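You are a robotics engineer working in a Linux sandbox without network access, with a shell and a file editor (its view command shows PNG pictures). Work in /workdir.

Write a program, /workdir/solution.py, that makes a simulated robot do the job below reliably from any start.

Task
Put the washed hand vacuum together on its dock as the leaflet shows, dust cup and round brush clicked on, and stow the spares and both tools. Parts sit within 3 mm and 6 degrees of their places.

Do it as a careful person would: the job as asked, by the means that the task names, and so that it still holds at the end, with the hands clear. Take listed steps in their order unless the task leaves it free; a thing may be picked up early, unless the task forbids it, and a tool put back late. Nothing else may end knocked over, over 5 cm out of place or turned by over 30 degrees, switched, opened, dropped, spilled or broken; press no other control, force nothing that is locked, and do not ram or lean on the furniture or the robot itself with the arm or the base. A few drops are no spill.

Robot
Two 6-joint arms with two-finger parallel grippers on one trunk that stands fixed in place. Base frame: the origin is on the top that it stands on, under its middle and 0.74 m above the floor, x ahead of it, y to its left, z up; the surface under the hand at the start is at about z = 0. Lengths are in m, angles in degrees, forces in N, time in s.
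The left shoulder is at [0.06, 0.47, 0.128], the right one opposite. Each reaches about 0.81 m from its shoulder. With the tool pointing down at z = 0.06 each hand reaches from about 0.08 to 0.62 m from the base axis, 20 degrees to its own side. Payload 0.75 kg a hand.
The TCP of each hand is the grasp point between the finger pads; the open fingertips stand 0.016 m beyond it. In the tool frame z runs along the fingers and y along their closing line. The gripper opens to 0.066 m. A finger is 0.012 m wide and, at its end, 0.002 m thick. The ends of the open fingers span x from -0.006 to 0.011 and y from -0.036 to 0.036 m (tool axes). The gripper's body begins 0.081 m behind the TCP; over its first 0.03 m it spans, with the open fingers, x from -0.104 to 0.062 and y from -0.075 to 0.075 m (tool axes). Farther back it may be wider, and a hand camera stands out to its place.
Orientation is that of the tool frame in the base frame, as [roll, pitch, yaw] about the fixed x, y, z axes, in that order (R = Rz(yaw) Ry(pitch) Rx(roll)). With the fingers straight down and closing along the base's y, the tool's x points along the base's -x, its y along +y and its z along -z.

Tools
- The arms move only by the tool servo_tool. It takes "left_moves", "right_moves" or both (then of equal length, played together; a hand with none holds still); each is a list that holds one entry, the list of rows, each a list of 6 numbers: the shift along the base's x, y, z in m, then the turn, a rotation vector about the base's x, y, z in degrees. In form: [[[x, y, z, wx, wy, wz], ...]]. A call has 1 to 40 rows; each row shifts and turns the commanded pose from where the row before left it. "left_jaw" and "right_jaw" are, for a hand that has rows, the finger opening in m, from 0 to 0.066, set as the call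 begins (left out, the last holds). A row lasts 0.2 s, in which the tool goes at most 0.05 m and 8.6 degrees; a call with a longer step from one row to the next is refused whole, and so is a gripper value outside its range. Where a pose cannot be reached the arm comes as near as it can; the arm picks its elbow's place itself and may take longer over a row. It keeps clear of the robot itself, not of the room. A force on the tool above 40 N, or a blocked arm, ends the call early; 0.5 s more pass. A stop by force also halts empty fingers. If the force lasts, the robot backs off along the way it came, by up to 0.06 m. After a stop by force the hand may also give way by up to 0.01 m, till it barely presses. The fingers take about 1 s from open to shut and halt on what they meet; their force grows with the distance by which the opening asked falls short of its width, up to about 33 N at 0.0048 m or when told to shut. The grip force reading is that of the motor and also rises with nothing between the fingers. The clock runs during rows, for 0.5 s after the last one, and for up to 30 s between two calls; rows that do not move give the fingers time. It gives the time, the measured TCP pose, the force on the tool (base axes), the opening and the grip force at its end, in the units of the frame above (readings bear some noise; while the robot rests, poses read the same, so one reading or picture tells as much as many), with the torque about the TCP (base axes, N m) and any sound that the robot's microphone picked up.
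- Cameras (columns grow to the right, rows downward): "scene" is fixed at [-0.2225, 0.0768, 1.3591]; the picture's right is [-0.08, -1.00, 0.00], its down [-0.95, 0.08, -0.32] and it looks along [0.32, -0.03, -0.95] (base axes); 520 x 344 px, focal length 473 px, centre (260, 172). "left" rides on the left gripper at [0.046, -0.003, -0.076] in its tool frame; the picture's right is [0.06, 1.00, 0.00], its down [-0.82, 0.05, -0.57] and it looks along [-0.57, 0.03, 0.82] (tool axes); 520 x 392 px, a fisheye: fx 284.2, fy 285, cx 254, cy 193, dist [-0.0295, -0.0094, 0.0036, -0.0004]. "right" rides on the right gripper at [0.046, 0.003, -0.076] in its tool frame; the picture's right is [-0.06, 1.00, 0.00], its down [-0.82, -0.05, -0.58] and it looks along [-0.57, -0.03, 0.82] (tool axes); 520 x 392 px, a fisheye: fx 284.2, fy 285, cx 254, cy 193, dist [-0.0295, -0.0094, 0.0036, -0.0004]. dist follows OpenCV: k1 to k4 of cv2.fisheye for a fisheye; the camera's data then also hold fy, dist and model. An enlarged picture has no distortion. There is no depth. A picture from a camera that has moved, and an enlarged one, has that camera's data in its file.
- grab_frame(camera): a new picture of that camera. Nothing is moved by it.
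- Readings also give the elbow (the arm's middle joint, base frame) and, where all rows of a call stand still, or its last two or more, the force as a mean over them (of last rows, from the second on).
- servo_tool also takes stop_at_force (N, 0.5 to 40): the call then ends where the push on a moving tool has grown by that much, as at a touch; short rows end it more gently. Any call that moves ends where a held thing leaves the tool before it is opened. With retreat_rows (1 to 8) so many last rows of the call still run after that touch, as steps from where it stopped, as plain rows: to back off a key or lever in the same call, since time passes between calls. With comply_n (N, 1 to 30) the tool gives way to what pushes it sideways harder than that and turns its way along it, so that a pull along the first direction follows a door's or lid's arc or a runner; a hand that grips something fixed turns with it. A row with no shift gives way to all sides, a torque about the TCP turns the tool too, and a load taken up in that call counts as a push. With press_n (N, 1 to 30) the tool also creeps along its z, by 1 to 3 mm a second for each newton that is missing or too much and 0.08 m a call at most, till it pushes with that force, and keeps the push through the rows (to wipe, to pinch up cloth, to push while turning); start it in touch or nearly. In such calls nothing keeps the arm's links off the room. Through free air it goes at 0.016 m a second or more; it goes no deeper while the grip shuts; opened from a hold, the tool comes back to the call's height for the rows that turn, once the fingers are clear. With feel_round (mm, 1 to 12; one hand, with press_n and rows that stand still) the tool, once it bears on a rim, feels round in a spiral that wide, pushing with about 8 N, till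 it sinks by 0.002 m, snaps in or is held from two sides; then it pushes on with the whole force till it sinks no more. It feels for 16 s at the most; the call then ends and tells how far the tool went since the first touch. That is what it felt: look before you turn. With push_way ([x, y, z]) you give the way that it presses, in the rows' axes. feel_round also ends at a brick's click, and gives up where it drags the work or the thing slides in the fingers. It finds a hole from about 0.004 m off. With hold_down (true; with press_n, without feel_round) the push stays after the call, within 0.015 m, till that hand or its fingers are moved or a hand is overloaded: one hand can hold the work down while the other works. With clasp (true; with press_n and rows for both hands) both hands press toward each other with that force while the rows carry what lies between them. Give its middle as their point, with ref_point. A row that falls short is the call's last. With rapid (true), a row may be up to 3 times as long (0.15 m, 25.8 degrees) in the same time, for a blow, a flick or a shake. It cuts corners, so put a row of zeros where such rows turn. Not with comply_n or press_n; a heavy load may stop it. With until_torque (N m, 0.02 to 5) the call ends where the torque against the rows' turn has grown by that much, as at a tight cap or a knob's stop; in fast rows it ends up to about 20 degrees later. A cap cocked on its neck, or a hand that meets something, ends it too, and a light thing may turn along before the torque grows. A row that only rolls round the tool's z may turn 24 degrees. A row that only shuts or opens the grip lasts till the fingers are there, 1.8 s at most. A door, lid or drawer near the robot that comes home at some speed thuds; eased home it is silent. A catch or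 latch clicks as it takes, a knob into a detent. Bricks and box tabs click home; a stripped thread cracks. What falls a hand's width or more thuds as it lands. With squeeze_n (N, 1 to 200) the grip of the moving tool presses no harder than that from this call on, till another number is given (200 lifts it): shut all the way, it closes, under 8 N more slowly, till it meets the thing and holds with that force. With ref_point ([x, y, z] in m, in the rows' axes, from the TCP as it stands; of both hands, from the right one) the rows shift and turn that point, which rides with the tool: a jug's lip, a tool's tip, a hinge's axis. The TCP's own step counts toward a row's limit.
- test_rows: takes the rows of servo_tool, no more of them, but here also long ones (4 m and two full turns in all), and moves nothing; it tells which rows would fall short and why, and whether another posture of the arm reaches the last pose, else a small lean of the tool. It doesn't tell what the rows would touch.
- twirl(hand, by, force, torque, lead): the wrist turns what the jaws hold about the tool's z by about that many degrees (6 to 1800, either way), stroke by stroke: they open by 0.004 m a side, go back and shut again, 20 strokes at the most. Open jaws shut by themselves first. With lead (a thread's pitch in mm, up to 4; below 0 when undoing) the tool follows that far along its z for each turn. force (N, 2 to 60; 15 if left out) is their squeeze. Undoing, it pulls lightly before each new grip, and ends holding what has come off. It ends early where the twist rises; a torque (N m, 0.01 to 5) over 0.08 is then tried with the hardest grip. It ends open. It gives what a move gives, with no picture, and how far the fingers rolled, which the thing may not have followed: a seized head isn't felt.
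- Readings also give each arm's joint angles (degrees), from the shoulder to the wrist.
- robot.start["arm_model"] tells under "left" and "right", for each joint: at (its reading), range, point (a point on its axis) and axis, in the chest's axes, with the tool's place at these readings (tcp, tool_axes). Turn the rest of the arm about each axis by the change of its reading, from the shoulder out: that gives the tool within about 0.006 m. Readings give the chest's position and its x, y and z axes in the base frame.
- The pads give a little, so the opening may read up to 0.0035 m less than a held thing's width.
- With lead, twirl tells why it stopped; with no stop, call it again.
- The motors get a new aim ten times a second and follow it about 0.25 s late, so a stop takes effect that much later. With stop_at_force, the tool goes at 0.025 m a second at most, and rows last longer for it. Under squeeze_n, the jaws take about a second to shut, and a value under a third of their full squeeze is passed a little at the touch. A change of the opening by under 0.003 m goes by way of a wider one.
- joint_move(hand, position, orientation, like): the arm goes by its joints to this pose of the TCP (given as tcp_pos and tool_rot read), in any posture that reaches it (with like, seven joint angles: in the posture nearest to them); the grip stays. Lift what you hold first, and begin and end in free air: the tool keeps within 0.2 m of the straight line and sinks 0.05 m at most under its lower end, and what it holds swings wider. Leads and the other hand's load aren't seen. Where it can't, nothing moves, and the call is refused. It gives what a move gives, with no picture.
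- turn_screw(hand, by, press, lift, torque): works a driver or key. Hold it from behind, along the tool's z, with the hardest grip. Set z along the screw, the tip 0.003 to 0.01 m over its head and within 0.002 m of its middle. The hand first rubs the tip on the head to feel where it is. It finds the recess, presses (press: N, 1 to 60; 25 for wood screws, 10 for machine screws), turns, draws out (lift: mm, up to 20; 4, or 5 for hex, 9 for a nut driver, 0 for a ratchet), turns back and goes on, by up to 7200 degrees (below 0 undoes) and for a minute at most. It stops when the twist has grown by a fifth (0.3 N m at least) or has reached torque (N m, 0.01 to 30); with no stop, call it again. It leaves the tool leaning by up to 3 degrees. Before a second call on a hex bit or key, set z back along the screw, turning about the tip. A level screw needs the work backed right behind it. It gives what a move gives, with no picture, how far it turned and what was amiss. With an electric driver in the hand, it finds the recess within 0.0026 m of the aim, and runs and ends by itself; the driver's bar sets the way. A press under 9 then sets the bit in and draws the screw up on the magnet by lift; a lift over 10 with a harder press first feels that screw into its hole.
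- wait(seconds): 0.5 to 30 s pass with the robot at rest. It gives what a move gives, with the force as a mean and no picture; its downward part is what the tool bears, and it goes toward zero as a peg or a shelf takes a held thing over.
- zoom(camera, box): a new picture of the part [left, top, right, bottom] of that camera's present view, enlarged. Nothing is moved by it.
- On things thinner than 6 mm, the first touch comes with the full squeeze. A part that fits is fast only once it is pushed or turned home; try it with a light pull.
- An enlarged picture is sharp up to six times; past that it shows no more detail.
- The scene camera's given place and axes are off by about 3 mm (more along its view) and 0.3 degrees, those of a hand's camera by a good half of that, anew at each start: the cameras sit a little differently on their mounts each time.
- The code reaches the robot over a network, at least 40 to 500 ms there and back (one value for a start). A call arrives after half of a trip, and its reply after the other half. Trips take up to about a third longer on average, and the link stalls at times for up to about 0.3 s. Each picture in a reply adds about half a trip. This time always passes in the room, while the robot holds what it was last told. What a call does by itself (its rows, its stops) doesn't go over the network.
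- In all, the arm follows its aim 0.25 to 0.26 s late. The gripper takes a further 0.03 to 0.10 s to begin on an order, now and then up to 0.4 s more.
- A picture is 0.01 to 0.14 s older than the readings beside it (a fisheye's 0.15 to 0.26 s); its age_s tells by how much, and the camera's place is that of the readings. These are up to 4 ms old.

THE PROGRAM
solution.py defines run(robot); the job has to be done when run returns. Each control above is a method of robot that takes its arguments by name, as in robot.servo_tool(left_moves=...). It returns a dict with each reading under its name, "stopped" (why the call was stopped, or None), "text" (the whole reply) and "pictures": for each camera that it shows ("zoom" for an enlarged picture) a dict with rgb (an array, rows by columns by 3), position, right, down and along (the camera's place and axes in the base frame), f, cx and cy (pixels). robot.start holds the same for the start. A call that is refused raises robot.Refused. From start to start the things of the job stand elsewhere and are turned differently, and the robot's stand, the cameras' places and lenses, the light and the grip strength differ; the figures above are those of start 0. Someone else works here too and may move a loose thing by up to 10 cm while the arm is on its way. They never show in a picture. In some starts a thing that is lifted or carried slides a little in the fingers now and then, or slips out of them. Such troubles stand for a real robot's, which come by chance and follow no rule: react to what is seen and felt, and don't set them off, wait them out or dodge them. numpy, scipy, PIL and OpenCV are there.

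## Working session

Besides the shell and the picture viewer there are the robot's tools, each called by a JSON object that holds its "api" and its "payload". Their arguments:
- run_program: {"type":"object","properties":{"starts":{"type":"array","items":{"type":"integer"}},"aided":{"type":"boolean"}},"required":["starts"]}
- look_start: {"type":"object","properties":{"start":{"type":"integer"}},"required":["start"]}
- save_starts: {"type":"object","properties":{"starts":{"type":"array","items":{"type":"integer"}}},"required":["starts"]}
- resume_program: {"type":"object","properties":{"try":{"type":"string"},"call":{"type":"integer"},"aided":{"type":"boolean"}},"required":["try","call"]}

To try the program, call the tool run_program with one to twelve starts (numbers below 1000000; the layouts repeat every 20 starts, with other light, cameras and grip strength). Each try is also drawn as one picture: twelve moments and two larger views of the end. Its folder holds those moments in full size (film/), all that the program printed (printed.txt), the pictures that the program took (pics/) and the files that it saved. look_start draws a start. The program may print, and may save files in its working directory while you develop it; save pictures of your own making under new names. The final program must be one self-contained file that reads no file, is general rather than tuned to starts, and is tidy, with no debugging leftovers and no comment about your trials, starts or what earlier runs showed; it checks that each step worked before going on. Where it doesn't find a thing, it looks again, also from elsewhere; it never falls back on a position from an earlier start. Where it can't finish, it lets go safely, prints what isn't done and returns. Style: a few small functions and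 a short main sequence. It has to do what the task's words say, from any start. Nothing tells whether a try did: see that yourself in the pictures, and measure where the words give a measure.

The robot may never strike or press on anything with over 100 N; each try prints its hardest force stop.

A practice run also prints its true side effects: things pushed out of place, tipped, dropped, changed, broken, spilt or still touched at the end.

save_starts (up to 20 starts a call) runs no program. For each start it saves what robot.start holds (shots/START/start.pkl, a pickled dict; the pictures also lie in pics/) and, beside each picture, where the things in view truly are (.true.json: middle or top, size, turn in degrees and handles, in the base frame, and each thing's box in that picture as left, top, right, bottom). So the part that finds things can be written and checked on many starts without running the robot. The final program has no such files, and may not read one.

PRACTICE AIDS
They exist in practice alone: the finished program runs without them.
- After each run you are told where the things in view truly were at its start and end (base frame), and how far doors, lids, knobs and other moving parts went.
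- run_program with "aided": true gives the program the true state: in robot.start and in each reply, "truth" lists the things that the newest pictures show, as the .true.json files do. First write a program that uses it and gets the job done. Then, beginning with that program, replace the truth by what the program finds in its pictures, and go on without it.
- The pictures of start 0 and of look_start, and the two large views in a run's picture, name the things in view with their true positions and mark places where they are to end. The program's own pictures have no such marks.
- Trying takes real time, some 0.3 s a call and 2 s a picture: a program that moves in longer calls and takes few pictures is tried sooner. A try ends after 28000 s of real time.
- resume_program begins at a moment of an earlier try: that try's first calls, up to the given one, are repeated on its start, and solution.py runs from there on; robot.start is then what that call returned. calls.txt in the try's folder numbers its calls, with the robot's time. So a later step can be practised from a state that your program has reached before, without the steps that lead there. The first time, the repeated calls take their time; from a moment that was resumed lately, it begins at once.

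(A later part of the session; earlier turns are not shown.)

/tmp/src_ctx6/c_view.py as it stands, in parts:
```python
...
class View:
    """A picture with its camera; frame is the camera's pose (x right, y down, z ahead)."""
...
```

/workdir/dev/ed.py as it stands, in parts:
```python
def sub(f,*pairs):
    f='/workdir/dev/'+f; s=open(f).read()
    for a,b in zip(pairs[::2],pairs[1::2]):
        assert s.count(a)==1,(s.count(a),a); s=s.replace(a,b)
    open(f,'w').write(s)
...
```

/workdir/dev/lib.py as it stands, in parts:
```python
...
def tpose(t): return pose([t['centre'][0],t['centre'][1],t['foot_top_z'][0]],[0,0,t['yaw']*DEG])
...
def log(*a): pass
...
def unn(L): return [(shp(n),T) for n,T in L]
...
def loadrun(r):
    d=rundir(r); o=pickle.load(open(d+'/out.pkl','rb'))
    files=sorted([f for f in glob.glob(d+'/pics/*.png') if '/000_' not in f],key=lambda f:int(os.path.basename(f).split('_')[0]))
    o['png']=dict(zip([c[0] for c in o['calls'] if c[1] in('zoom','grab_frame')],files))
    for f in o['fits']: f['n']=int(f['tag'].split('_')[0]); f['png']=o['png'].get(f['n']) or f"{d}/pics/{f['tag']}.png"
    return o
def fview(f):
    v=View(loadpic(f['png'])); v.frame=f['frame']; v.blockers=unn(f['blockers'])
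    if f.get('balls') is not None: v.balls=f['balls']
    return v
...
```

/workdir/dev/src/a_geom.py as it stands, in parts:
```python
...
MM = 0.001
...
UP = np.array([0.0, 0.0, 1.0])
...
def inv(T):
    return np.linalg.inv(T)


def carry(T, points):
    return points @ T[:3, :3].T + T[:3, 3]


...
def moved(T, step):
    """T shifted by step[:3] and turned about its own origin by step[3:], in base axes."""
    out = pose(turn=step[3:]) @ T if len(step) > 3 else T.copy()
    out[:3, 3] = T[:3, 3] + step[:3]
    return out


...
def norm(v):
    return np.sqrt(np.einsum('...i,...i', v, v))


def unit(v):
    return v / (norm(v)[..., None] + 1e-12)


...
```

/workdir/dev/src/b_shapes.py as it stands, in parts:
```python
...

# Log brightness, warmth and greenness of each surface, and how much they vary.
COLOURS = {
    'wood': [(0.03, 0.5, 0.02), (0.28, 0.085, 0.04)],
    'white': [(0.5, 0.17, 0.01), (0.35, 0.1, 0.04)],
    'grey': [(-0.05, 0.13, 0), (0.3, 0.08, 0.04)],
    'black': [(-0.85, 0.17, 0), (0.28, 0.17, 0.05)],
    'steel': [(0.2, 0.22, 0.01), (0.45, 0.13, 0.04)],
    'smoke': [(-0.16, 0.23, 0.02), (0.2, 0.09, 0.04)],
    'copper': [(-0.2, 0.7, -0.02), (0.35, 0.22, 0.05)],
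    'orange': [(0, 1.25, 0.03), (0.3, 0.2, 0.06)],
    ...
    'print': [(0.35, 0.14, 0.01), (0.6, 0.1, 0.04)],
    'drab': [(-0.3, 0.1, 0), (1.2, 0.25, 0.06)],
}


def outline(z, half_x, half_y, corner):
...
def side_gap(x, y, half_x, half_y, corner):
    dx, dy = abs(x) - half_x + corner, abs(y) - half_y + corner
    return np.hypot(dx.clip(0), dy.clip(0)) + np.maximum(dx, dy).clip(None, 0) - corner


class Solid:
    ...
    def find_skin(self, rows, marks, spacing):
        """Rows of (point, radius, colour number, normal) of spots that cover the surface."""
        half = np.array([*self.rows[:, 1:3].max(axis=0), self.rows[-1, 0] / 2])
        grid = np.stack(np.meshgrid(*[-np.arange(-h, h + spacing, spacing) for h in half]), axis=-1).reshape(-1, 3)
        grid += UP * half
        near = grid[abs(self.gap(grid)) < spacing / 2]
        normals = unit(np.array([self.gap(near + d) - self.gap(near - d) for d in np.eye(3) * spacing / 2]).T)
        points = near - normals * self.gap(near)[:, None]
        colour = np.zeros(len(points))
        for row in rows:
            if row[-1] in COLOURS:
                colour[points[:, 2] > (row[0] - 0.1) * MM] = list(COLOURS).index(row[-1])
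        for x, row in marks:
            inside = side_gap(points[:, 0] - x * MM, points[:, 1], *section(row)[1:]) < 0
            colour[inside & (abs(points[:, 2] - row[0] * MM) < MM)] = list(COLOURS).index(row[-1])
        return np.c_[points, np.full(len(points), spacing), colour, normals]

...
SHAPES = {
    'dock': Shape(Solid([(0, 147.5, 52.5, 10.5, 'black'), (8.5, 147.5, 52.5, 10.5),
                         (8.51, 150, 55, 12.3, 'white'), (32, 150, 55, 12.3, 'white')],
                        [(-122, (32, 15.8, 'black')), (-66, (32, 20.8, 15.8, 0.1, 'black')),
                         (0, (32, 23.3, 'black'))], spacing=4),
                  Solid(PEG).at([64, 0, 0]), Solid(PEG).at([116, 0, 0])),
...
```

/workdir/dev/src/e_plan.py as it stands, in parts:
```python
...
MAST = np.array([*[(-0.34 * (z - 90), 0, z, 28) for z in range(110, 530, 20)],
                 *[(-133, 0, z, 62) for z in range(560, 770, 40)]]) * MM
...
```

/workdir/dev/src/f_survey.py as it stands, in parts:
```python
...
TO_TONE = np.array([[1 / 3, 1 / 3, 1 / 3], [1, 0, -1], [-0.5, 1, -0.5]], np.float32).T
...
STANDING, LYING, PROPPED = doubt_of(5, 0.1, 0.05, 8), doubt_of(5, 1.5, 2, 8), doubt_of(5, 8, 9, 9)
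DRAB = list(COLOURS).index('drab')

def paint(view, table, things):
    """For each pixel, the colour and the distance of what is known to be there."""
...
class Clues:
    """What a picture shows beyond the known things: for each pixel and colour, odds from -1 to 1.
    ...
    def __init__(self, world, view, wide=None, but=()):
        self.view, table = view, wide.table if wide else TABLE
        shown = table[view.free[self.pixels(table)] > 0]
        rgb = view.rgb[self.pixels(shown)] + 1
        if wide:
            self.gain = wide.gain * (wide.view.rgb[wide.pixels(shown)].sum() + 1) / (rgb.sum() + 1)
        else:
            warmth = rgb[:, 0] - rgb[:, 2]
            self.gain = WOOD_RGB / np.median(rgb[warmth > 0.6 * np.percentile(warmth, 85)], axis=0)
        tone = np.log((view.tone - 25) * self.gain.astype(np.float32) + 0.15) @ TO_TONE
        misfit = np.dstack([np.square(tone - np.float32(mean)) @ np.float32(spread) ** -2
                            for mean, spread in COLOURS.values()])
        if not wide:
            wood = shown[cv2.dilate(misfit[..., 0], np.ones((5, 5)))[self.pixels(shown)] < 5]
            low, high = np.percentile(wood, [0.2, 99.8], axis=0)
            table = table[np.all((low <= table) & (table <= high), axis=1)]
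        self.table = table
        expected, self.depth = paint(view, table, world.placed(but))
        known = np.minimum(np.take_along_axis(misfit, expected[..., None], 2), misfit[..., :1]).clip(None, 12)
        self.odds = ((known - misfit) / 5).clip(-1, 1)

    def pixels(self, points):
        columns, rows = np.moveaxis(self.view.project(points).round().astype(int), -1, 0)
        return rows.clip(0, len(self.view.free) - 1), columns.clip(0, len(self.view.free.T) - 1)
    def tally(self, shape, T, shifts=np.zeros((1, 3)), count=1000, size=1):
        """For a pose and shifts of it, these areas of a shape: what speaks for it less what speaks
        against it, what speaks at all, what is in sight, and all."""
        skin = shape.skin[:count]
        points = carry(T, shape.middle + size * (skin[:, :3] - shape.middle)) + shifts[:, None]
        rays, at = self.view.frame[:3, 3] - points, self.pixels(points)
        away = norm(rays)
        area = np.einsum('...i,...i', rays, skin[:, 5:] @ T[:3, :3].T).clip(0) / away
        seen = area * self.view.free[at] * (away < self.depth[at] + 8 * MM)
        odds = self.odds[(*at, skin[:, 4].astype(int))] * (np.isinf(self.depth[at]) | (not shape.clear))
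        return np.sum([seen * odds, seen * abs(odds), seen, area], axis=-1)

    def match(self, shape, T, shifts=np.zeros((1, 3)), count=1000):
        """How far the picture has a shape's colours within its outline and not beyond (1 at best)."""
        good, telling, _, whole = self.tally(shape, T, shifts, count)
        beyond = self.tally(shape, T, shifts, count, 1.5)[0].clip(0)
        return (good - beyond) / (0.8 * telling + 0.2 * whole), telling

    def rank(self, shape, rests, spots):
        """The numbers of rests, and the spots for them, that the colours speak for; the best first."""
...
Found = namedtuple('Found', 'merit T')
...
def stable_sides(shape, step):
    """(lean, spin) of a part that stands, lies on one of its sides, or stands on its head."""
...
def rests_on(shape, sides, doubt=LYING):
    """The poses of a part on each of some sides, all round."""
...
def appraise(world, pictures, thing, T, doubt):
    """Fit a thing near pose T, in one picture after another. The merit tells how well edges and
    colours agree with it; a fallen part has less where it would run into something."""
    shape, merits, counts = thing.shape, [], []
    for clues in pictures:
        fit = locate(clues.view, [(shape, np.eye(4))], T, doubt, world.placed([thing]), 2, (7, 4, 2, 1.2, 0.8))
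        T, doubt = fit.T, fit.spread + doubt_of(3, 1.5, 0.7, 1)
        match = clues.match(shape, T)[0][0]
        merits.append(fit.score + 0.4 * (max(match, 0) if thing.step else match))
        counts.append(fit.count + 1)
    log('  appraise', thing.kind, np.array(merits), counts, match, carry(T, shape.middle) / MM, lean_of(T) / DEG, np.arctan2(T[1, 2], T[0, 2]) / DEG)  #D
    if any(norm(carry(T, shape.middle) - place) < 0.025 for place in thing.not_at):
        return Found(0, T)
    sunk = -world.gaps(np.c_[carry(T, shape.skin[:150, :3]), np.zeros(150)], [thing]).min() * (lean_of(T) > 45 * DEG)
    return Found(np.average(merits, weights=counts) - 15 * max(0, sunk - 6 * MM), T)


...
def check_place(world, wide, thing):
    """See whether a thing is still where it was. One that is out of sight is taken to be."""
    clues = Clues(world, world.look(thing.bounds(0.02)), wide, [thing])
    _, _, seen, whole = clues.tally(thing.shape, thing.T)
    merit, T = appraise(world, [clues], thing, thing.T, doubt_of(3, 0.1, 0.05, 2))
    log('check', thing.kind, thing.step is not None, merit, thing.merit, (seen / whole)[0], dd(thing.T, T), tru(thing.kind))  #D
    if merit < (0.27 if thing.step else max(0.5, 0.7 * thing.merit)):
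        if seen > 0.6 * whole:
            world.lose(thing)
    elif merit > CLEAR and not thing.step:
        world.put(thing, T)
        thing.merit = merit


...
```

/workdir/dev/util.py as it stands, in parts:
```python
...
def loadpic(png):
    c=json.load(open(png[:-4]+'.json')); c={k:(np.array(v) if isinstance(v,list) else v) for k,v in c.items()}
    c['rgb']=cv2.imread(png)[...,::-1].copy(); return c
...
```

View /tmp/m.png

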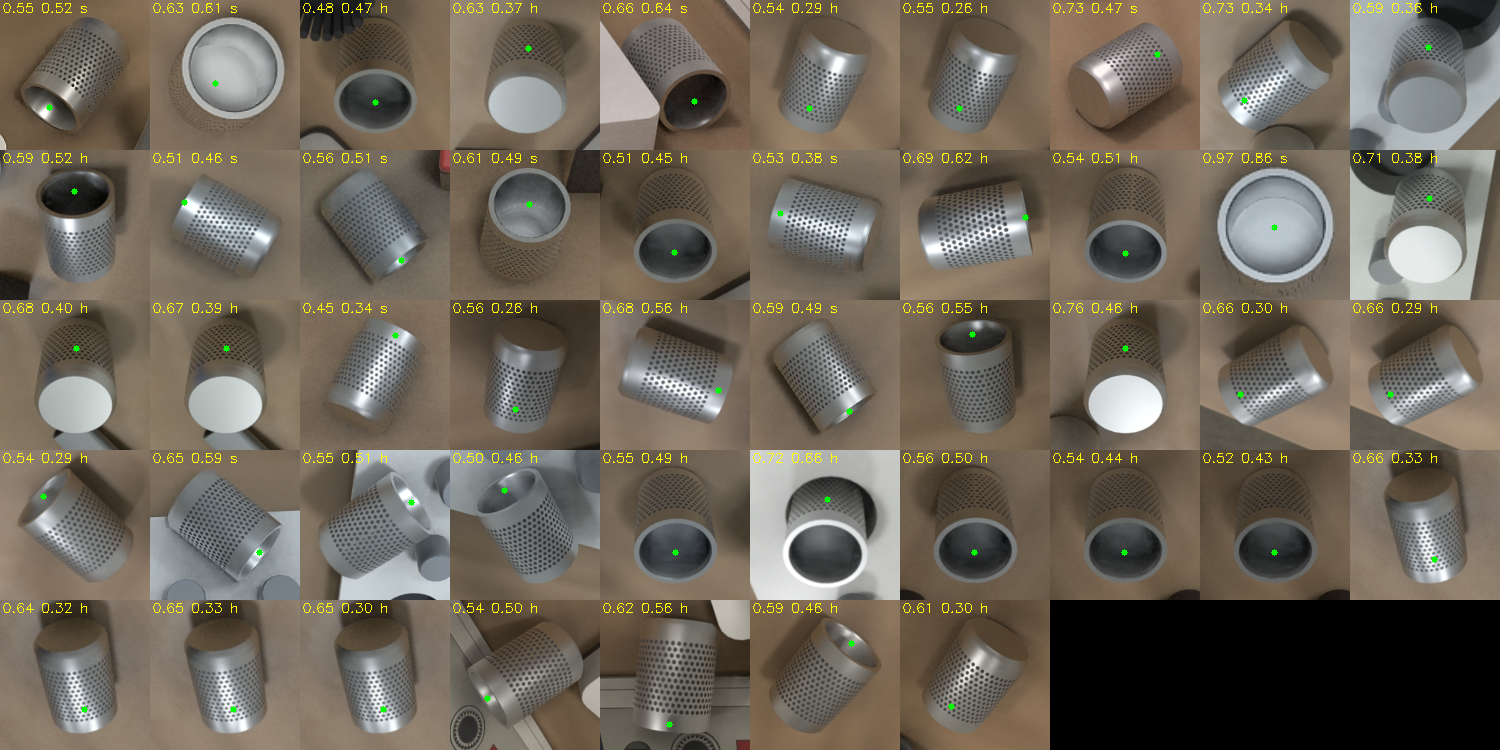

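```bash
cd /workdir/dev; cat ed.py; python3 - <<'E'
from ed import *
sub('f_survey',"""        merits.append(fit.score + 0.4 * (max(match, 0) if thing.step else match))
""","""        # The guard's open end also has all the lines of its shut end, so it needs a head start.
        open_end = (thing.kind == 'guard') * max(0, unit((T - clues.view.frame)[:3, 3]) @ T[:3, 2])
        merits.append(fit.score + 0.4 * (max(match, 0) if thing.step else match) + 0.17 * open_end)
""")
E
./lg 25:115 100 380 'FIND|TROUBLE|DROP|FELL|RESULT|viewpoint|STOP|SOUND| place|sight' | head -120
```

```text
def sub(f,*pairs):
    f='/workdir/dev/'+f; s=open(f).read()
    for a,b in zip(pairs[::2],pairs[1::2]):
        assert s.count(a)==1,(s.count(a),a); s=s.replace(a,b)
    open(f,'w').write(s)
def between(f,a,b,new):
    f='/workdir/dev/'+f; s=open(f).read(); i=s.index(a); j=s.index(b,i) if b else len(s)
    open(f,'w').write(s[:i]+new+s[j:])
100 place motor 264 [176. 0. 0.] 0.51
101 place motor 264 [212. 52. 0.] 0.54
101 FIND motor 098_left [0.0, 0.0, 0.18, 0.54] [166.32 14.1 72.1] 131.0 75.6 motor xyz [199, 59, 67] yaw -110.0 tilt 0 foot 0
102 viewpoint (0, 0, 0, 0) 0.00 0.00
104 sight left dock 0.75 1048 [-0.04 -0.2 1.4 -0.1 -0.1 -0.1]
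105 place motor 37 [358.82 -17.76 19.9] 0.34
106 place motor 26 [196. -12. 0.] 0.80
107 place motor 26 [192. 56. 0.] 0.79
108 place motor 264 [216. -4. 0.] 0.65
109 place motor 264 [200. 52. 0.] 0.79
110 place motor 264 [140. 28. 0.] 0.76
110 FIND motor 104_left [0.0, 0.34, 0.8, 0.79] [191.46 57.3 66.8] 0.1 -1.6 motor xyz [199, 59, 67] yaw -110.0 tilt 0 foot 0
111 RESULT motor rounds 2 calls 79 doubtful [] lost [] motor xyz [199, 59, 67] yaw -110.0 tilt 0 foot 0
114 sight left cup 0.51 142 [0.43 2.7 0.4 0.3 0.5 0.0]
116 sight left cup 0.47 197 [-0.23 0.2 -0.0 0.1 -0.0 -0.1]
118 sight left cup 0.43 298 [-0.05 1.0 0.1 0.5 0.0 -0.0]
120 sight left cup 0.43 303 [-0.09 0.1 0.0 0.0 -0.0 0.1]
124 DROP cup [366.64 65.05 148.6]
125 SOUND heard thud
139 FIND cup 139_scene [0.0, 0.0, 0.0, 0.0] cup xyz [377, 65, 85] yaw -177.0 tilt 0 foot 32
139 viewpoint (0, 0, 0, 0) 0.00 0.00
141 sight right dock 0.73 1592 [-9.92 14.7 6.3 3.2 2.7 3.6]
142 place cup 26 [380. 92. 32.] 0.66
143 place cup 26 [364. 148. 0.] 0.39
144 place cup 26 [352. 28. 32.] 0.68
145 place cup 26 [328. 96. 32.] 0.69
146 place cup 264 [376. 88. 32.] 0.66
147 place cup 264 [392. 132. 0.] 0.47
148 place cup 264 [332. 60. 32.] 0.70
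149 place cup 264 [376. 32. 32.] 0.71
149 FIND cup 141_right [0.0, 0.0, 0.69, 0.71] [368.68 63.5 84.7] 0.3 -173.7 cup xyz [377, 65, 85] yaw -177.0 tilt 0 foot 32
150 FELL cup xyz [377, 65, 85] yaw -177.0 tilt 0 foot 32
151 viewpoint (0, 0, 0, 0) 0.00 0.00
153 sight left dock 0.70 952 [1.38 -0.8 0.2 0.0 -0.3 -0.1]
154 viewpoint (0, 0, 0, 0) 0.00 0.00
156 sight left dock 0.77 1144 [-1.27 -2.5 0.9 -0.5 0.1 -0.2]
156 FIND cup 156_left [0.0, 0.0, 0.0, 0.0] cup xyz [377, 65, 85] yaw -177.0 tilt 0 foot 32
157 viewpoint (0, 0, 0, 0) 0.00 0.00
159 sight left dock 0.69 1725 [0.94 -0.6 0.3 -0.1 -0.1 -0.1]
160 place cup 26 [360. 36. 32.] 0.56
161 place cup 264 [368. 60. 32.] 0.55
162 place cup 264 [432. 44. 0.] 0.25
163 place cup 264 [372. 0. 32.] 0.33
163 FIND cup 159_left [0.0, 0.0, 0.56, 0.55] [369.64 64.0 84.5] 0.2 0.4 cup xyz [377, 65, 85] yaw -177.0 tilt 0 foot 32
164 TROUBLE the cup is not where it seemed to be
177 FIND cup 177_scene [0.0, 0.0, 0.0, 0.0] cup xyz [377, 65, 85] yaw -177.0 tilt 0 foot 32
177 viewpoint (0, 0, 0, 0) 0.00 0.00
179 sight right dock 0.74 1593 [1.63 0.5 1.4 0.4 0.2 1.4]
180 place cup 26 [384. 92. 32.] 0.48
181 place cup 26 [396. 132. 0.] 0.41
182 place cup 26 [356. 48. 32.] 0.49
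183 place cup 264 [400. 132. 0.] 0.46
184 place cup 264 [368. 84. 32.] 0.50
185 place cup 264 [348. 32. 32.] 0.54
185 FIND cup 179_right [0.0, 0.0, 0.49, 0.54] [382.86 87.6 65.8] 135.4 -110.3 cup xyz [377, 65, 85] yaw -177.0 tilt 0 foot 32
186 viewpoint (0, 0, 0, 0) 0.00 0.00
188 sight left dock 0.70 1384 [-0.81 -1.1 1.9 -0.3 0.0 -0.2]
189 FIND cup 189_scene [0.0, 0.0, 0.0, 0.0] cup xyz [377, 65, 85] yaw -177.0 tilt 0 foot 32
189 FIND cup 188_left [0.0, 0.0, 0.0, 0.0] cup xyz [377, 65, 85] yaw -177.0 tilt 0 foot 32
189 viewpoint (0, 0, 0, 0) 0.10 0.10
191 sight left dock 0.72 1882 [0.7 -1.4 0.38 -0. -0.2 -0.0]
193 place cup 264 [224. 228. 0.] 0
193 FIND cup 192_scene [0.0, 0.0, 0.0, 0.0] cup xyz [377, 65, 85] yaw -177.0 tilt 0 foot 32
194 place cup 26 [468. -12. 0.] 0.29
195 place cup 26 [392. 44. 32.] 0.52
196 place cup 26 [420. 0. 32.] 0.51
197 place cup 26 [424. -40. 0.] 0.28
198 place cup 264 [428. 16. 0.] 0.48
199 place cup 264 [388. 40. 32.] 0.53
200 place cup 264 [468. -16. 0.] 0.35
201 place cup 264 [372. 88. 32.] 0.57
201 FIND cup 191_left [0.0, 0.0, 0.52, 0.57] [393.26 41.1 55.2] 90.5 -138.8 cup xyz [377, 65, 85] yaw -177.0 tilt 0 foot 32
201 viewpoint (0, 0, 0, 0) 0.00 0.00
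203 sight left dock 0.63 739 [1.29 -1.1 0.9 -0.0 -0.2 -0.1]
205 place cup 26 [280. 416. 0.] 0.57
206 place cup 26 [336. 388. 0.] 0.74
206 FIND cup 204_scene [0.0, 0.0, 0.74] [310.52 400.5 27.2] 90.4 -25.9 cup xyz [377, 65, 85] yaw -177.0 tilt 0 foot 32
207 viewpoint (0, 0, 0, 0) 0.00 0.00
209 sight left dock 0.60 93 [0.66 0.3 -1.8 0.1 -0.0 -0.2]
210 viewpoint (0, 0, 0, 0) 0.00 0.00
212 sight left dock 0.73 875 [0.29 -1.2 6.7 -0.6 -0.2 -0.0]
212 FIND cup 212_left [0.0, 0.0, 0.0, 0.0] cup xyz [377, 65, 85] yaw -177.0 tilt 0 foot 32
213 viewpoint (0, 0, 0, 0) 0.00 0.00
215 sight left dock 0.69 160 [0.36 -0.0 -0.6 0.2 0.1 -0.6]
215 FIND cup 215_left [0.0, 0.0, 0.0, 0.0] cup xyz [377, 65, 85] yaw -177.0 tilt 0 foot 32
216 TROUBLE the cup is not where it seemed to be
229 FIND cup 229_scene [0.0, 0.0, 0.0, 0.0] cup xyz [377, 65, 85] yaw -177.0 tilt 0 foot 32
229 viewpoint (0, 0, 0, 0) 0.00 0.00
231 sight right dock 0.74 1592 [0.96 0.4 1.0 0.2 0.1 0.9]
232 place cup 26 [364. 88. 32.] 0.47
233 place cup 26 [364. 148. 0.] 0.39
234 place cup 26 [380. 40. 32.] 0.46
235 place cup 264 [360. 84. 32.] 0.50
236 place cup 264 [400. 132. 0.] 0.44
237 place cup 264 [376. 36. 32.] 0.53
237 FIND cup 231_right [0.0, 0.0, 0.47, 0.53] [376.38 87.9 64.8] 137.7 -123.0 cup xyz [377, 65, 85] yaw -177.0 tilt 0 foot 32
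238 viewpoint (0, 0, 0, 0) 0.00 0.00
240 sight left dock 0.69 1386 [-0.22 -0.7 1.7 -0.2 -0.0 -0.1]
241 FIND cup 241_scene [0.0, 0.0, 0.0, 0.0] cup xyz [377, 65, 85] yaw -177.0 tilt 0 foot 32
241 FIND cup 240_left [0.0, 0.0, 0.0, 0.0] cup xyz [377, 65, 85] yaw -177.0 tilt 0 foot 32
241 viewpoint (0, 0, 0, 0) 0.10 0.10
243 sight left dock 0.72 1882 [0.44 -1.1 0. 0.0 -0.1 -0.0]
244 FIND cup 244_scene [0.0, 0.0, 0.0, 0.0] cup xyz [377, 65, 85] yaw -177.0 tilt 0 foot 32
245 place cup 26 [468. -8. 0.] 0.29
246 place cup 26 [392. 44. 32.] 0.52
247 place cup 26 [424. -36. 0.] 0.31
248 place cup 26 [440. 44. 0.] 0.50
249 place cup 264 [428. 16. 0.] 0.45
250 place cup 264 [388. 40. 32.] 0.52
251 place cup 264 [468. -16. 0.] 0.39
252 place cup 264 [372. 88. 32.] 0.56
252 FIND cup 243_left [0.0, 0.0, 0.52, 0.56] [393.52 40.7 55.9] 89.5 -123.3 cup xyz [377, 65, 85] yaw -177.0 tilt 0 foot 32
252 viewpoint (0, 0, 0, 0) 0.02 0.02
254 sight left dock 0.64 719 [1.2 -1.23 1.0 -0.0 -0.2 -0.0]
256 place cup 26 [280. 416. 0.] 0.51
257 place cup 26 [336. 388. 0.] 0.57
257 FIND cup 255_scene [0.0, 0.0, 0.57, 0.0] [284.46 416.98 27.4] 90.9 -19.2 cup xyz [377, 65, 85] yaw -177.0 tilt 0 foot 32
257 FIND cup 254_left [0.0, 0.0, 0.0, 0.0] cup xyz [377, 65, 85] yaw -177.0 tilt 0 foot 32
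258 viewpoint (0, 0, 0, 0) 0.00 0.00
260 sight right dock 0.73 1028 [-6.46 -0.7 1.9 0.1 0.1 0.6]Traceback (most recent call last):
  File "<stdin>", line 2, in <module>
  File "/workdir/dev/ed.py", line 2, in sub
    f='/workdir/dev/'+f; s=open(f).read()
                           ~~~~^^^
FileNotFoundError: [Errno 2] No such file or directory: '/workdir/dev/f_survey'
```

```bash
cd /workdir/dev; python3 - <<'E'
from ed import *
sub('src/f_survey.py',"""        merits.append(fit.score + 0.4 * (max(match, 0) if thing.step else match))
""","""        # The guard's open end also has all the lines of its shut end, so it needs a head start.
        open_end = (thing.kind == 'guard') * max(0, unit((T - clues.view.frame)[:3, 3]) @ T[:3, 2])
        merits.append(fit.score + 0.4 * (max(match, 0) if thing.step else match) + 0.17 * open_end)
""")
E
cat show.py; ./lg 25:116 10 120 'FIND|TROUBLE|DROP|FELL|RESULT|STOP|SOUND' | head -30; python3 show.py 25:115 3 1 139 141 142 153 156 159 160 204 206
```

```text
from lib import *
# show.py run cols scale call call ...
o=loadrun(sys.argv[1]); ims=[]
for n in sys.argv[4:]:
    im=None
    for i,f in enumerate([f for f in o['fits'] if int(f['tag'][:f['tag'].index('_')])==int(n)]):
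        im=draw(fview(f),unn(f['things']),f['T'],unn(f['others']),im=im,col=[(0,255,0),(255,0,255),(0,255,255),(255,255,0)][i%4])
        cv2.putText(im,'%s %s %.2f'%(n,f['things'][0][0],f['score']),(200,30+30*i),0,1,(0,0,255),2)
    if im is None:
        im=cv2.resize(cv2.imread(o['png'][int(n)]),None,fx=2,fy=2); cv2.putText(im,n,(200,30),0,1,(0,0,255),2)
    ims.append(im)
mont(ims,int(sys.argv[2]),'/tmp/m.png',float(sys.argv[3]))
10 FIND filter 004_scene [1.0] [142.61 267.04 27.5] 0.0 -2.3 filter xyz [141, 260, 28] yaw 171.0 tilt 0 foot 0 | filter xyz [225, 99, 28] yaw -148.0 tilt 0 foot 0
11 FIND filter 004_scene [1.0] [227.12 104.43 27.5] 0.0 1.5 filter xyz [141, 260, 28] yaw 171.0 tilt 0 foot 0 | filter xyz [225, 99, 28] yaw -148.0 tilt 0 foot 0
12 FIND disc 004_scene [1.3] [263.58 -189.11 6.1] 0.0 0.9 disc xyz [261, -193, 6] yaw 11.0 tilt 0 foot 0
13 FIND brush 004_scene [0.9] [195.4 38.49 28.] 0.01 -0.7 brush xyz [194, 34, 28] yaw 115.0 tilt 0 foot 0
14 FIND cup 004_scene [0.83] [311.53 333.7 52.5] 0.0 4.4 cup xyz [308, 326, 53] yaw 92.0 tilt 0 foot 0
15 FIND crevice 004_scene [1.06] [235.24 -113.5 57.5] 0.0 133.3 crevice xyz [233, -117, 58] yaw 134.0 tilt 0 foot 0
16 FIND guard 004_scene [0.87] [55.79 257.5 26.0] 0.0 -1.3 guard xyz [55, 251, 26] yaw 153.0 tilt 0 foot 0
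32 DROP cup [386.53 184.32 172.0]
33 SOUND heard thud
49 FIND cup 047_scene [0.0, 0.0, 0.0, 0.25] [405.3 208.75 91.4] 35.3 -133.2 cup xyz [381, 177, 85] yaw 75.0 tilt 0 foot 32
52 FIND cup 052_left [0.0, 0.0, 0.0, 0.0] cup xyz [381, 177, 85] yaw 75.0 tilt 0 foot 32
57 FIND cup 055_scene [0.0, 0.0, 0.0, 0.0] cup xyz [381, 177, 85] yaw 75.0 tilt 0 foot 32
57 FIND cup 054_left [0.0, 0.0, 0.0, 0.0] cup xyz [381, 177, 85] yaw 75.0 tilt 0 foot 32
61 FIND cup 060_scene [0.0, 0.0, 0.0, 0.0] cup xyz [381, 177, 85] yaw 75.0 tilt 0 foot 32
61 FIND cup 059_left [0.0, 0.0, 0.0, 0.0] cup xyz [381, 177, 85] yaw 75.0 tilt 0 foot 32
66 FIND cup 064_scene [0.0, 0.0, 0.0, 0.0] cup xyz [381, 177, 85] yaw 75.0 tilt 0 foot 32
74 FIND cup 063_left [0.0, 0.0, 0.54, 0.46] [385.9 184.83 84.5] 0.0 5.5 cup xyz [381, 177, 85] yaw 75.0 tilt 0 foot 32
79 FIND cup 078_scene [0.0, 0.0, 0.86] [319.95 -478.4 27.5] 90.3 -103.1 cup xyz [381, 177, 85] yaw 75.0 tilt 0 foot 32
80 FELL cup xyz [381, 177, 85] yaw 75.0 tilt 0 foot 32
85 FIND cup 085_right [0.0, 0.0, 0.0, 0.0] cup xyz [381, 177, 85] yaw 75.0 tilt 0 foot 32
88 FIND cup 088_right [0.0, 0.0, 0.0, 0.0] cup xyz [381, 177, 85] yaw 75.0 tilt 0 foot 32
89 TROUBLE the cup is not where it seemed to be
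104 FIND cup 102_scene [0.0, 0.0, 0.0, 0.13] [400.32 202.4 83.3] 161.0 -75.1 cup xyz [381, 177, 85] yaw 75.0 tilt 0 foot 32
106 FIND cup 106_left [0.0, 0.0, 0.0, 0.0] cup xyz [381, 177, 85] yaw 75.0 tilt 0 foot 32
111 FIND cup 109_scene [0.0, 0.0, 0.0, 0.0] cup xyz [381, 177, 85] yaw 75.0 tilt 0 foot 32
111 FIND cup 108_left [0.0, 0.0, 0.0, 0.0] cup xyz [381, 177, 85] yaw 75.0 tilt 0 foot 32
115 FIND cup 114_scene [0.0, 0.0, 0.0, 0.0] cup xyz [381, 177, 85] yaw 75.0 tilt 0 foot 32
115 FIND cup 113_left [0.0, 0.0, 0.0, 0.0] cup xyz [381, 177, 85] yaw 75.0 tilt 0 foot 32
120 FIND cup 118_scene [0.0, 0.0, 0.0, 0.0] cup xyz [381, 177, 85] yaw 75.0 tilt 0 foot 32
```

View /tmp/m.png

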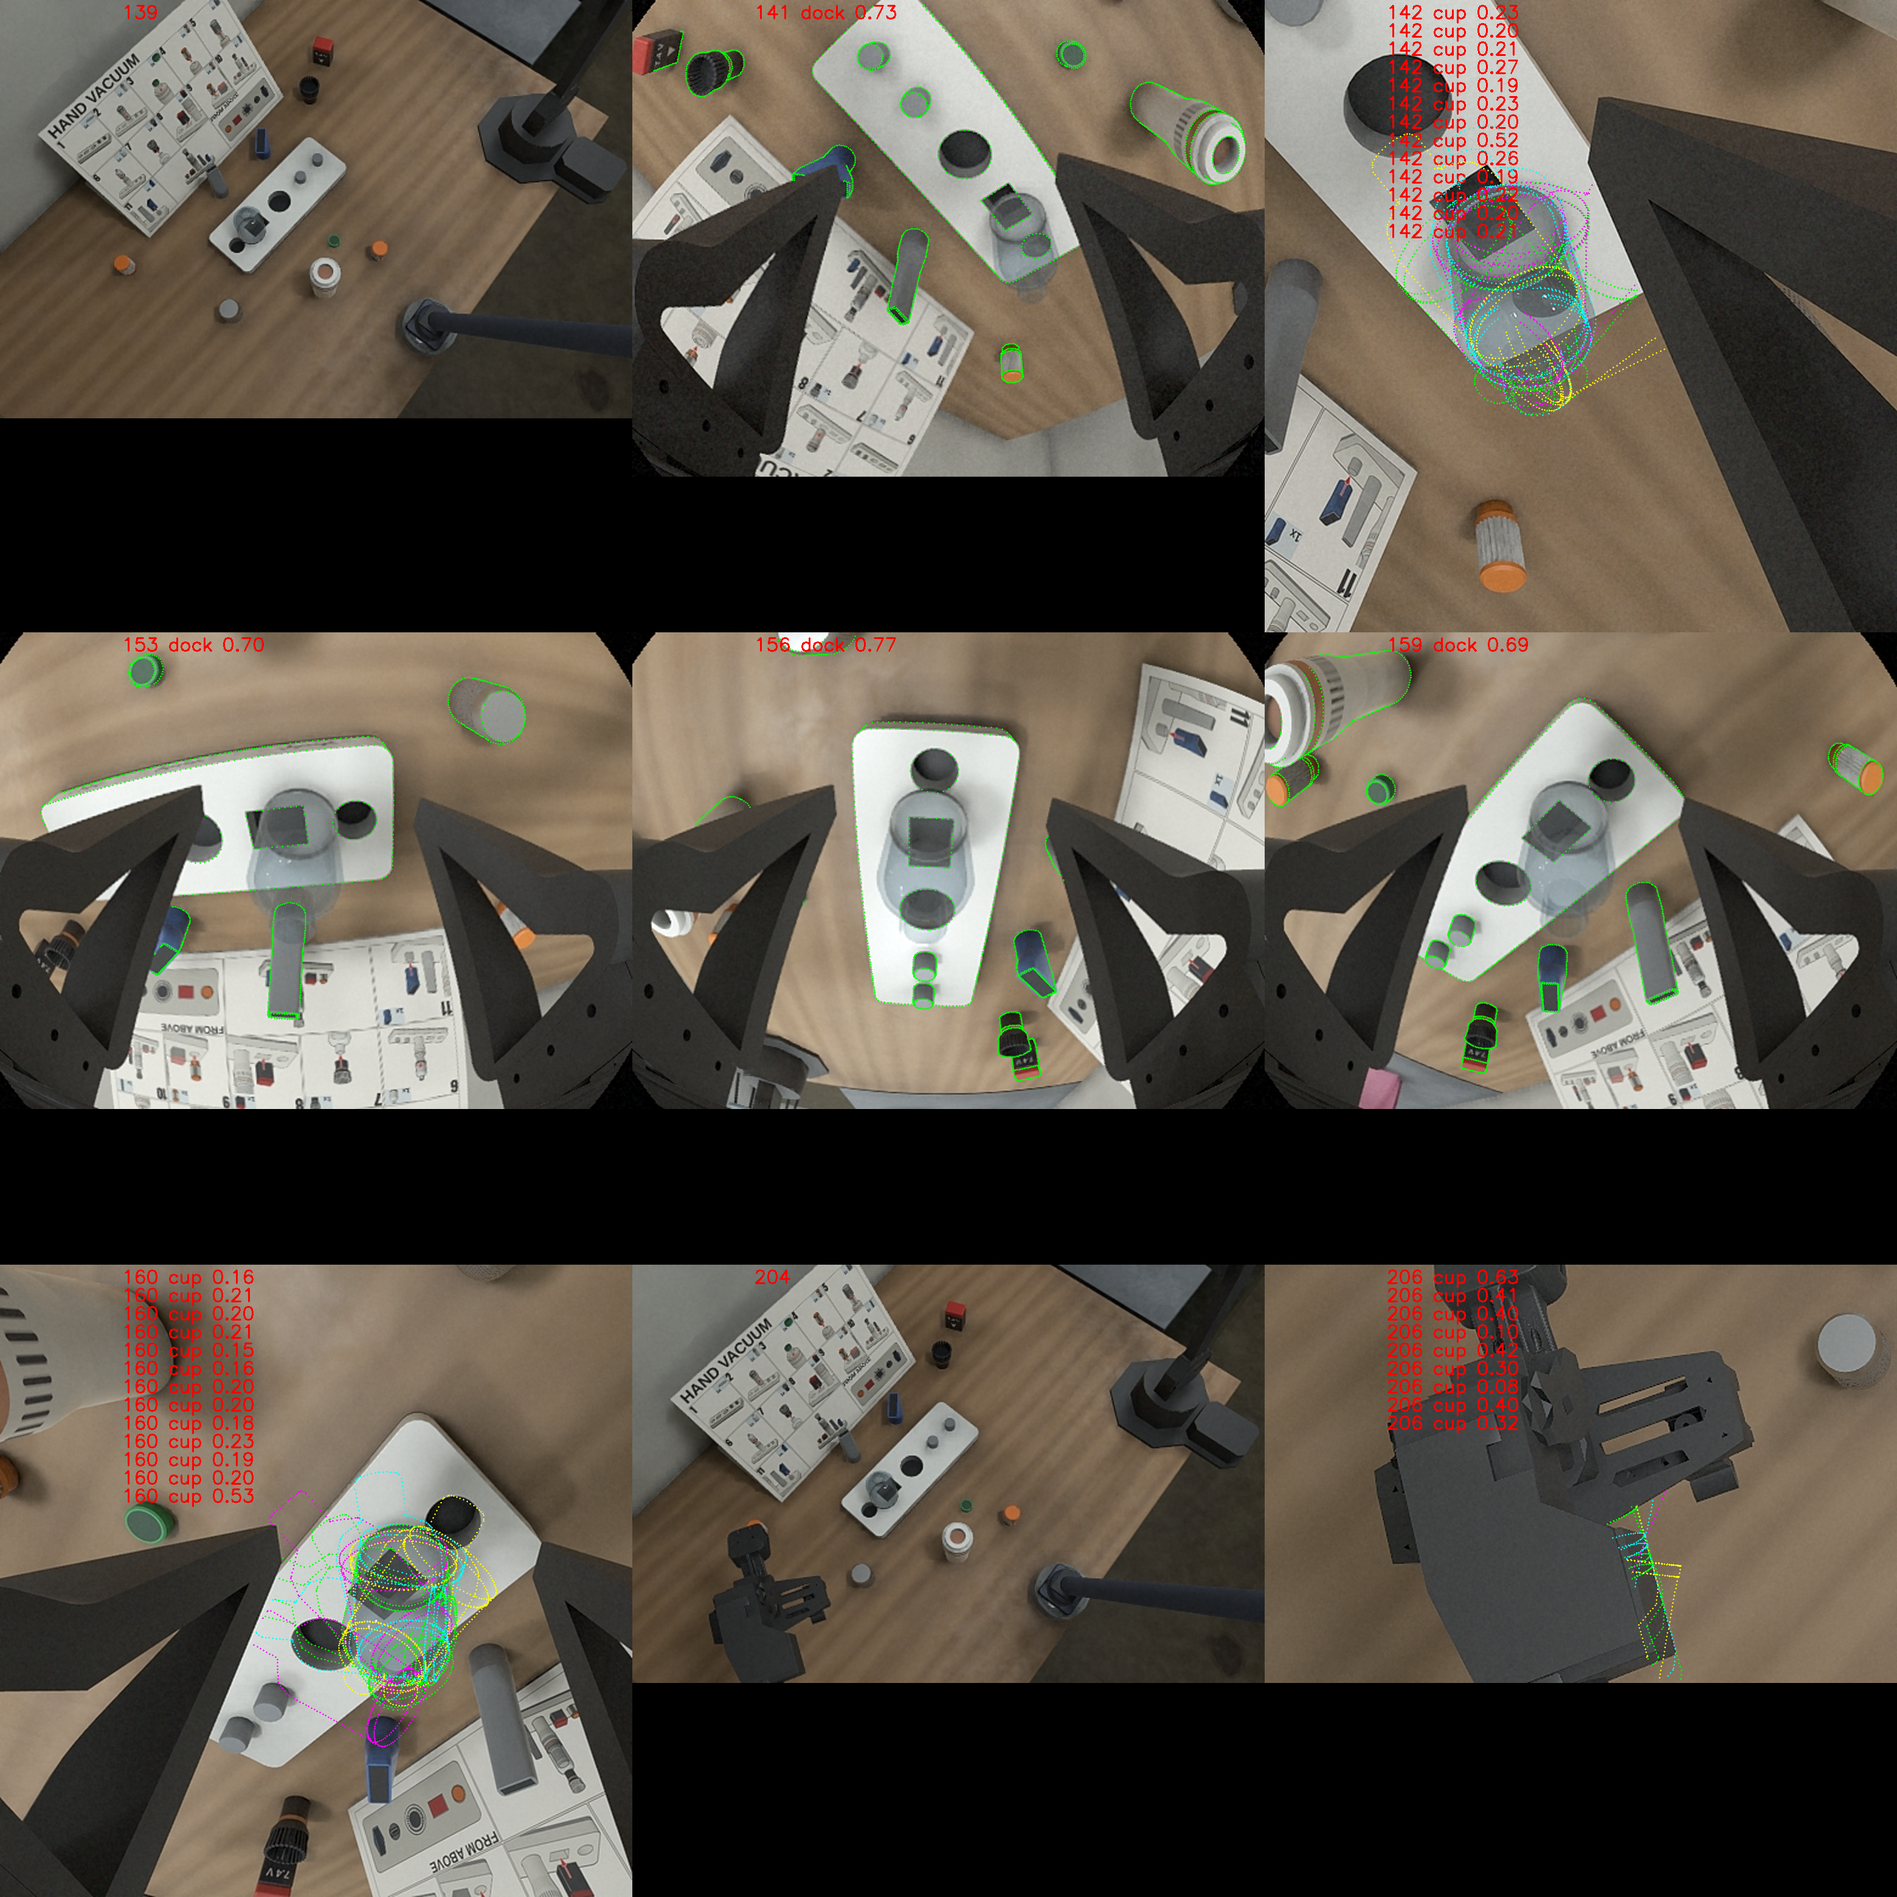

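```bash
cd /workdir/dev; export OPENBLAS_NUM_THREADS=1; cat > /tmp/t.py <<'E'
from lib import *
np.set_printoptions(precision=2,suppress=True)
class W:
    def __init__(s,L): s.L=L
    def placed(s,but=()): return s.L
s=SHAPES['cup']
for r,ns in (('25:115',(141,153,156,159,179,191)),('25:116',(52,54,59,63,106))):
    o=loadrun(r)
    for f in o['fits']:
        if f['n'] in ns and f['things'][0][0]=='dock':
            v=fview(f); v.frame=f['guess']@inv(f['T'])@v.frame
            L=[(a,f['guess']@b) for a,b in unn(f['things'])]+[x for x in unn(f['others']) if x[0] is not s]
            c=Clues(W(L),v); t=[x for x in f['truth'] if x['name']=='dust cup']; d=[x for x in f['truth'] if x['name']=='charging dock']
            if not t or not d: continue
            T=moved(tpose(t[0]),(f['guess']-tpose(d[0]))[:3,3])
            e,dep=paint(v,c.table,L); e2,dep2=paint(v,c.table,L+[(s,T)])
            tone=np.log((v.tone-25)*c.gain.astype(np.float32)+0.15)@TO_TONE
            er=lambda m:cv2.erode(m.astype(np.uint8),np.ones((7,7)))>0
            for k in (0,1,3):
                m=er((e==k)&(e2==5)); m2=er((e==k)&(e2==k))
                if m.sum()>30: print(r,f['n'],list(COLOURS)[k],m.sum(),'cup',np.median(tone[m],axis=0),tone[m].std(axis=0),'bare',np.median(tone[m2],axis=0),tone[m2].std(axis=0))
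E
timeout 300 python3 - < /tmp/t.py | sort -k3,3
```

```text
25:115 141 black 430 cup [-0.18  0.02  0.01] [0.15 0.02 0.01] bare [-0.81  0.06 -0.  ] [0.33 0.11 0.02]
25:115 153 black 825 cup [-0.35  0.04  0.01] [0.13 0.02 0.01] bare [-0.62  0.08  0.01] [0.47 0.03 0.01]
25:115 156 black 1729 cup [-0.54  0.11  0.02] [0.16 0.02 0.01] bare [-1.01  0.13  0.01] [0.31 0.08 0.01]
25:115 159 black 842 cup [-0.39  0.05  0.02] [0.15 0.02 0.01] bare [-0.91  0.1   0.02] [0.35 0.07 0.01]
25:115 179 black 421 cup [-0.2   0.02  0.01] [0.14 0.02 0.01] bare [-0.75  0.07 -0.01] [0.33 0.13 0.02]
25:115 191 black 227 cup [-0.44  0.05  0.02] [0.11 0.02 0.01] bare [-0.86  0.12  0.01] [0.35 0.07 0.02]
25:116 106 black 624 cup [-0.31  0.07  0.02] [0.11 0.01 0.  ] bare [-0.65  0.07 -0.  ] [0.33 0.1  0.01]
25:116 52 black 629 cup [-0.32  0.08  0.02] [0.11 0.01 0.  ] bare [-0.67  0.08  0.  ] [0.34 0.1  0.01]
25:116 63 black 258 cup [-0.53  0.09  0.02] [0.12 0.03 0.01] bare [-1.06  0.11  0.01] [0.45 0.09 0.01]
25:115 141 white 1039 cup [ 0.32 -0.    0.02] [0.18 0.04 0.01] bare [0.73 0.09 0.01] [0.24 0.06 0.01]
25:115 153 white 3403 cup [0.19 0.03 0.02] [0.19 0.05 0.  ] bare [0.73 0.1  0.  ] [0.29 0.07 0.01]
25:115 156 white 3476 cup [0.24 0.1  0.03] [0.18 0.04 0.01] bare [0.59 0.18 0.02] [0.29 0.06 0.  ]
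25:115 159 white 3934 cup [0.26 0.02 0.03] [0.16 0.05 0.01] bare [0.54 0.14 0.02] [0.35 0.08 0.01]
25:115 179 white 1020 cup [0.33 0.   0.02] [0.18 0.04 0.01] bare [0.77 0.09 0.  ] [0.24 0.06 0.01]
25:115 191 white 1179 cup [0.26 0.02 0.03] [0.15 0.04 0.  ] bare [0.66 0.14 0.02] [0.29 0.06 0.  ]
25:116 106 white 2033 cup [0.19 0.08 0.02] [0.12 0.03 0.  ] bare [0.67 0.16 0.01] [0.16 0.04 0.  ]
25:116 52 white 2100 cup [0.18 0.09 0.03] [0.13 0.04 0.  ] bare [0.66 0.17 0.02] [0.16 0.03 0.  ]
25:116 59 white 310 cup [0.04 0.08 0.03] [0.11 0.01 0.  ] bare [0.64 0.15 0.01] [0.35 0.03 0.01]
25:116 63 white 1181 cup [0.31 0.02 0.03] [0.11 0.03 0.  ] bare [0.41 0.16 0.02] [0.24 0.05 0.  ]
25:115 141 wood 425 cup [-0.02  0.24  0.02] [0.04 0.11 0.01] bare [-0.24  0.22  0.01] [0.59 0.19 0.02]
25:115 153 wood 413 cup [-0.02  0.18  0.01] [0.06 0.07 0.  ] bare [-0.16  0.42  0.01] [0.56 0.19 0.01]
25:115 159 wood 557 cup [-0.11  0.36  0.03] [0.05 0.07 0.01] bare [-0.33  0.34  0.02] [0.56 0.18 0.03]
25:115 179 wood 481 cup [-0.01  0.21  0.02] [0.04 0.11 0.01] bare [-0.22  0.21  0.01] [0.58 0.19 0.02]
25:115 191 wood 488 cup [-0.22  0.25  0.03] [0.06 0.07 0.01] bare [-0.2   0.45  0.02] [0.57 0.19 0.03]
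25:116 63 wood 75 cup [-0.15  0.3   0.03] [0.06 0.1  0.  ] bare [-0.13  0.44  0.02] [0.54 0.19 0.01]
```

```bash
cd /workdir/dev; export OPENBLAS_NUM_THREADS=1; python3 - <<'E'
from ed import *
sub('src/b_shapes.py',"""    'copper': [""","""    'haze': [(0.22, 0.04, 0.025), (0.2, 0.06, 0.03)],
    'copper': [""",
"""# Log brightness, warmth and greenness of each surface, and how much they vary.
""","""# Log brightness, warmth and greenness of each surface, and how much they vary. The clear dust cup
# looks like smoke in front of the table and like haze in front of something white.
""",
"""    'drab': [(-0.3, 0.1, 0), (1.2, 0.25, 0.06)],
}
""","""    'drab': [(-0.3, 0.1, 0), (1.2, 0.25, 0.06)],
}
COLOUR_NUMBER = {name: number for number, name in enumerate(COLOURS)}
""",
"""(row[0] - 0.1) * MM] = list(COLOURS).index(row[-1])""","""(row[0] - 0.1) * MM] = COLOUR_NUMBER[row[-1]]""",
"""< MM)] = list(COLOURS).index(row[-1])""","""< MM)] = COLOUR_NUMBER[row[-1]]""")
sub('src/f_survey.py',"DRAB = list(COLOURS).index('drab')","DRAB, HAZE, SMOKE, WHITE = map(COLOUR_NUMBER.get, ('drab', 'haze', 'smoke', 'white'))",
"""        self.odds = ((known - misfit) / 5).clip(-1, 1)
""","""        self.odds = ((known - misfit) / 5).clip(-1, 1)
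        hazy = (expected == WHITE) * ((4 - misfit[..., HAZE]) / 3).clip(-1, 1)
        self.odds[..., SMOKE] = np.where(np.isinf(self.depth), self.odds[..., SMOKE], hazy)
""",
"""skin[:, 4].astype(int))] * (np.isinf(self.depth[at]) | (not shape.clear))""","""skin[:, 4].astype(int))]""",
"""    colours agree with it; a fallen part has less where it would run into something.\"\"\"
    shape, merits, counts = thing.shape, [], []
""","""    colours agree with it; it is less where little of it is in sight or it would run into something.\"\"\"
    shape, merits, counts, shown = thing.shape, [], [], 0
""",
"""        counts.append(fit.count + 1)
""","""        counts.append(fit.count + 1)
        shown = max(shown, clues.share_in_sight(shape, T))
""",
"""    return Found(np.average(merits, weights=counts) - 15 * max(0, sunk - 6 * MM), T)""",
"""    return Found(np.average(merits, weights=counts) - 15 * max(0, sunk - 6 * MM) - max(0, 0.35 - shown), T)""",
"""    def match(self, shape""","""    def share_in_sight(self, shape, T):
        return np.divide(*self.tally(shape, T)[2:, 0])

    def match(self, shape""",
"""    _, _, seen, whole = clues.tally(thing.shape, thing.T)
""","",
"(seen / whole)[0], dd","clues.share_in_sight(thing.shape, thing.T), dd",
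"if seen > 0.6 * whole:","if clues.share_in_sight(thing.shape, thing.T) > 0.6:",
"counts, match, carry","counts, match, shown, carry")
E
cat > /tmp/t.py <<'E'
from lib import *
np.set_printoptions(precision=2,suppress=True)
class W:
    def __init__(s,L): s.L=L
    def placed(s,but=()): return s.L
s=SHAPES['cup']
for r,ns in (('25:115',(141,153,156,159,179,191)),('25:116',(52,54,59,63,106))):
    o=loadrun(r)
    for f in o['fits']:
        if f['n'] in ns and f['things'][0][0]=='dock':
            v=fview(f); v.frame=f['guess']@inv(f['T'])@v.frame
            L=[(a,f['guess']@b) for a,b in unn(f['things'])]+[x for x in unn(f['others']) if x[0] is not s]
            t=[x for x in f['truth'] if x['name']=='dust cup']; d=[x for x in f['truth'] if x['name']=='charging dock']
            if not t or not d: continue
            T=moved(tpose(t[0]),(f['guess']-tpose(d[0]))[:3,3])
            vs=[v]
            if f['n']==ns[0]:
                v2=View(loadpic(o['png'][139 if '115' in r else 47])); v2.balls=MAST; vs.append(v2)
            for v in vs:
                c=Clues(W(L),v); table=c.table[norm(c.table[:,:2]-[0.3,0])<0.3]
                top, *plate = SHAPES['dock'].solids[0].rows[-1]
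                ground = table + np.outer(side_gap(*carry(inv(f['guess']), table).T[:2], *plate) < 0, UP * top)
                rests=rests_on(s,stable_sides(s,30)); n,sp=c.rank(s,rests,ground)
                print(r,f['n'],v.fisheye is None,c.match(s,T)[0],[(rests[a].side[0],int(norm(b-T[:3,3])/MM)) for a,b in zip(n[:6],sp)])
E
timeout 300 python3 - < /tmp/t.py
```

```text
25:115 141 False [0.68] [(91, 20), (91, 24), (91, 25), (91, 29), (91, 22), (91, 21)]
25:115 141 True [0.71] [(180, 15), (0, 2), (180, 12), (180, 14), (0, 1), (180, 15)]
25:115 153 False [0.68] [(91, 18), (91, 42), (91, 22), (91, 26), (91, 67), (91, 34)]
25:115 156 False [0.48] [(91, 36), (91, 8), (91, 8), (91, 36), (91, 36), (91, 40)]
25:115 159 False [0.62] [(91, 28), (91, 21), (91, 24), (91, 10), (91, 16), (91, 8)]
25:115 179 False [0.73] [(91, 29), (91, 20), (91, 24), (91, 25), (91, 22), (91, 28)]
25:115 191 False [0.61] [(91, 30), (91, 89), (91, 86), (91, 32), (91, 92), (91, 84)]
25:116 52 False [0.78] [(0, 2), (0, 1), (0, 6), (0, 4), (0, 5), (0, 4)]
25:116 52 True [0.88] [(180, 15), (180, 18), (180, 19), (180, 21), (180, 13), (180, 12)]
25:116 54 False [0.08] [(91, 101), (91, 100)]
25:116 59 False [0.29] [(91, 11), (180, 20), (91, 11), (180, 20), (91, 11), (180, 17)]
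25:116 63 False [0.59] [(91, 4), (91, 24), (91, 43), (91, 35), (91, 26), (91, 29)]
25:116 106 False [0.79] [(0, 2), (0, 1), (0, 6), (0, 6), (0, 4), (0, 5)]
```

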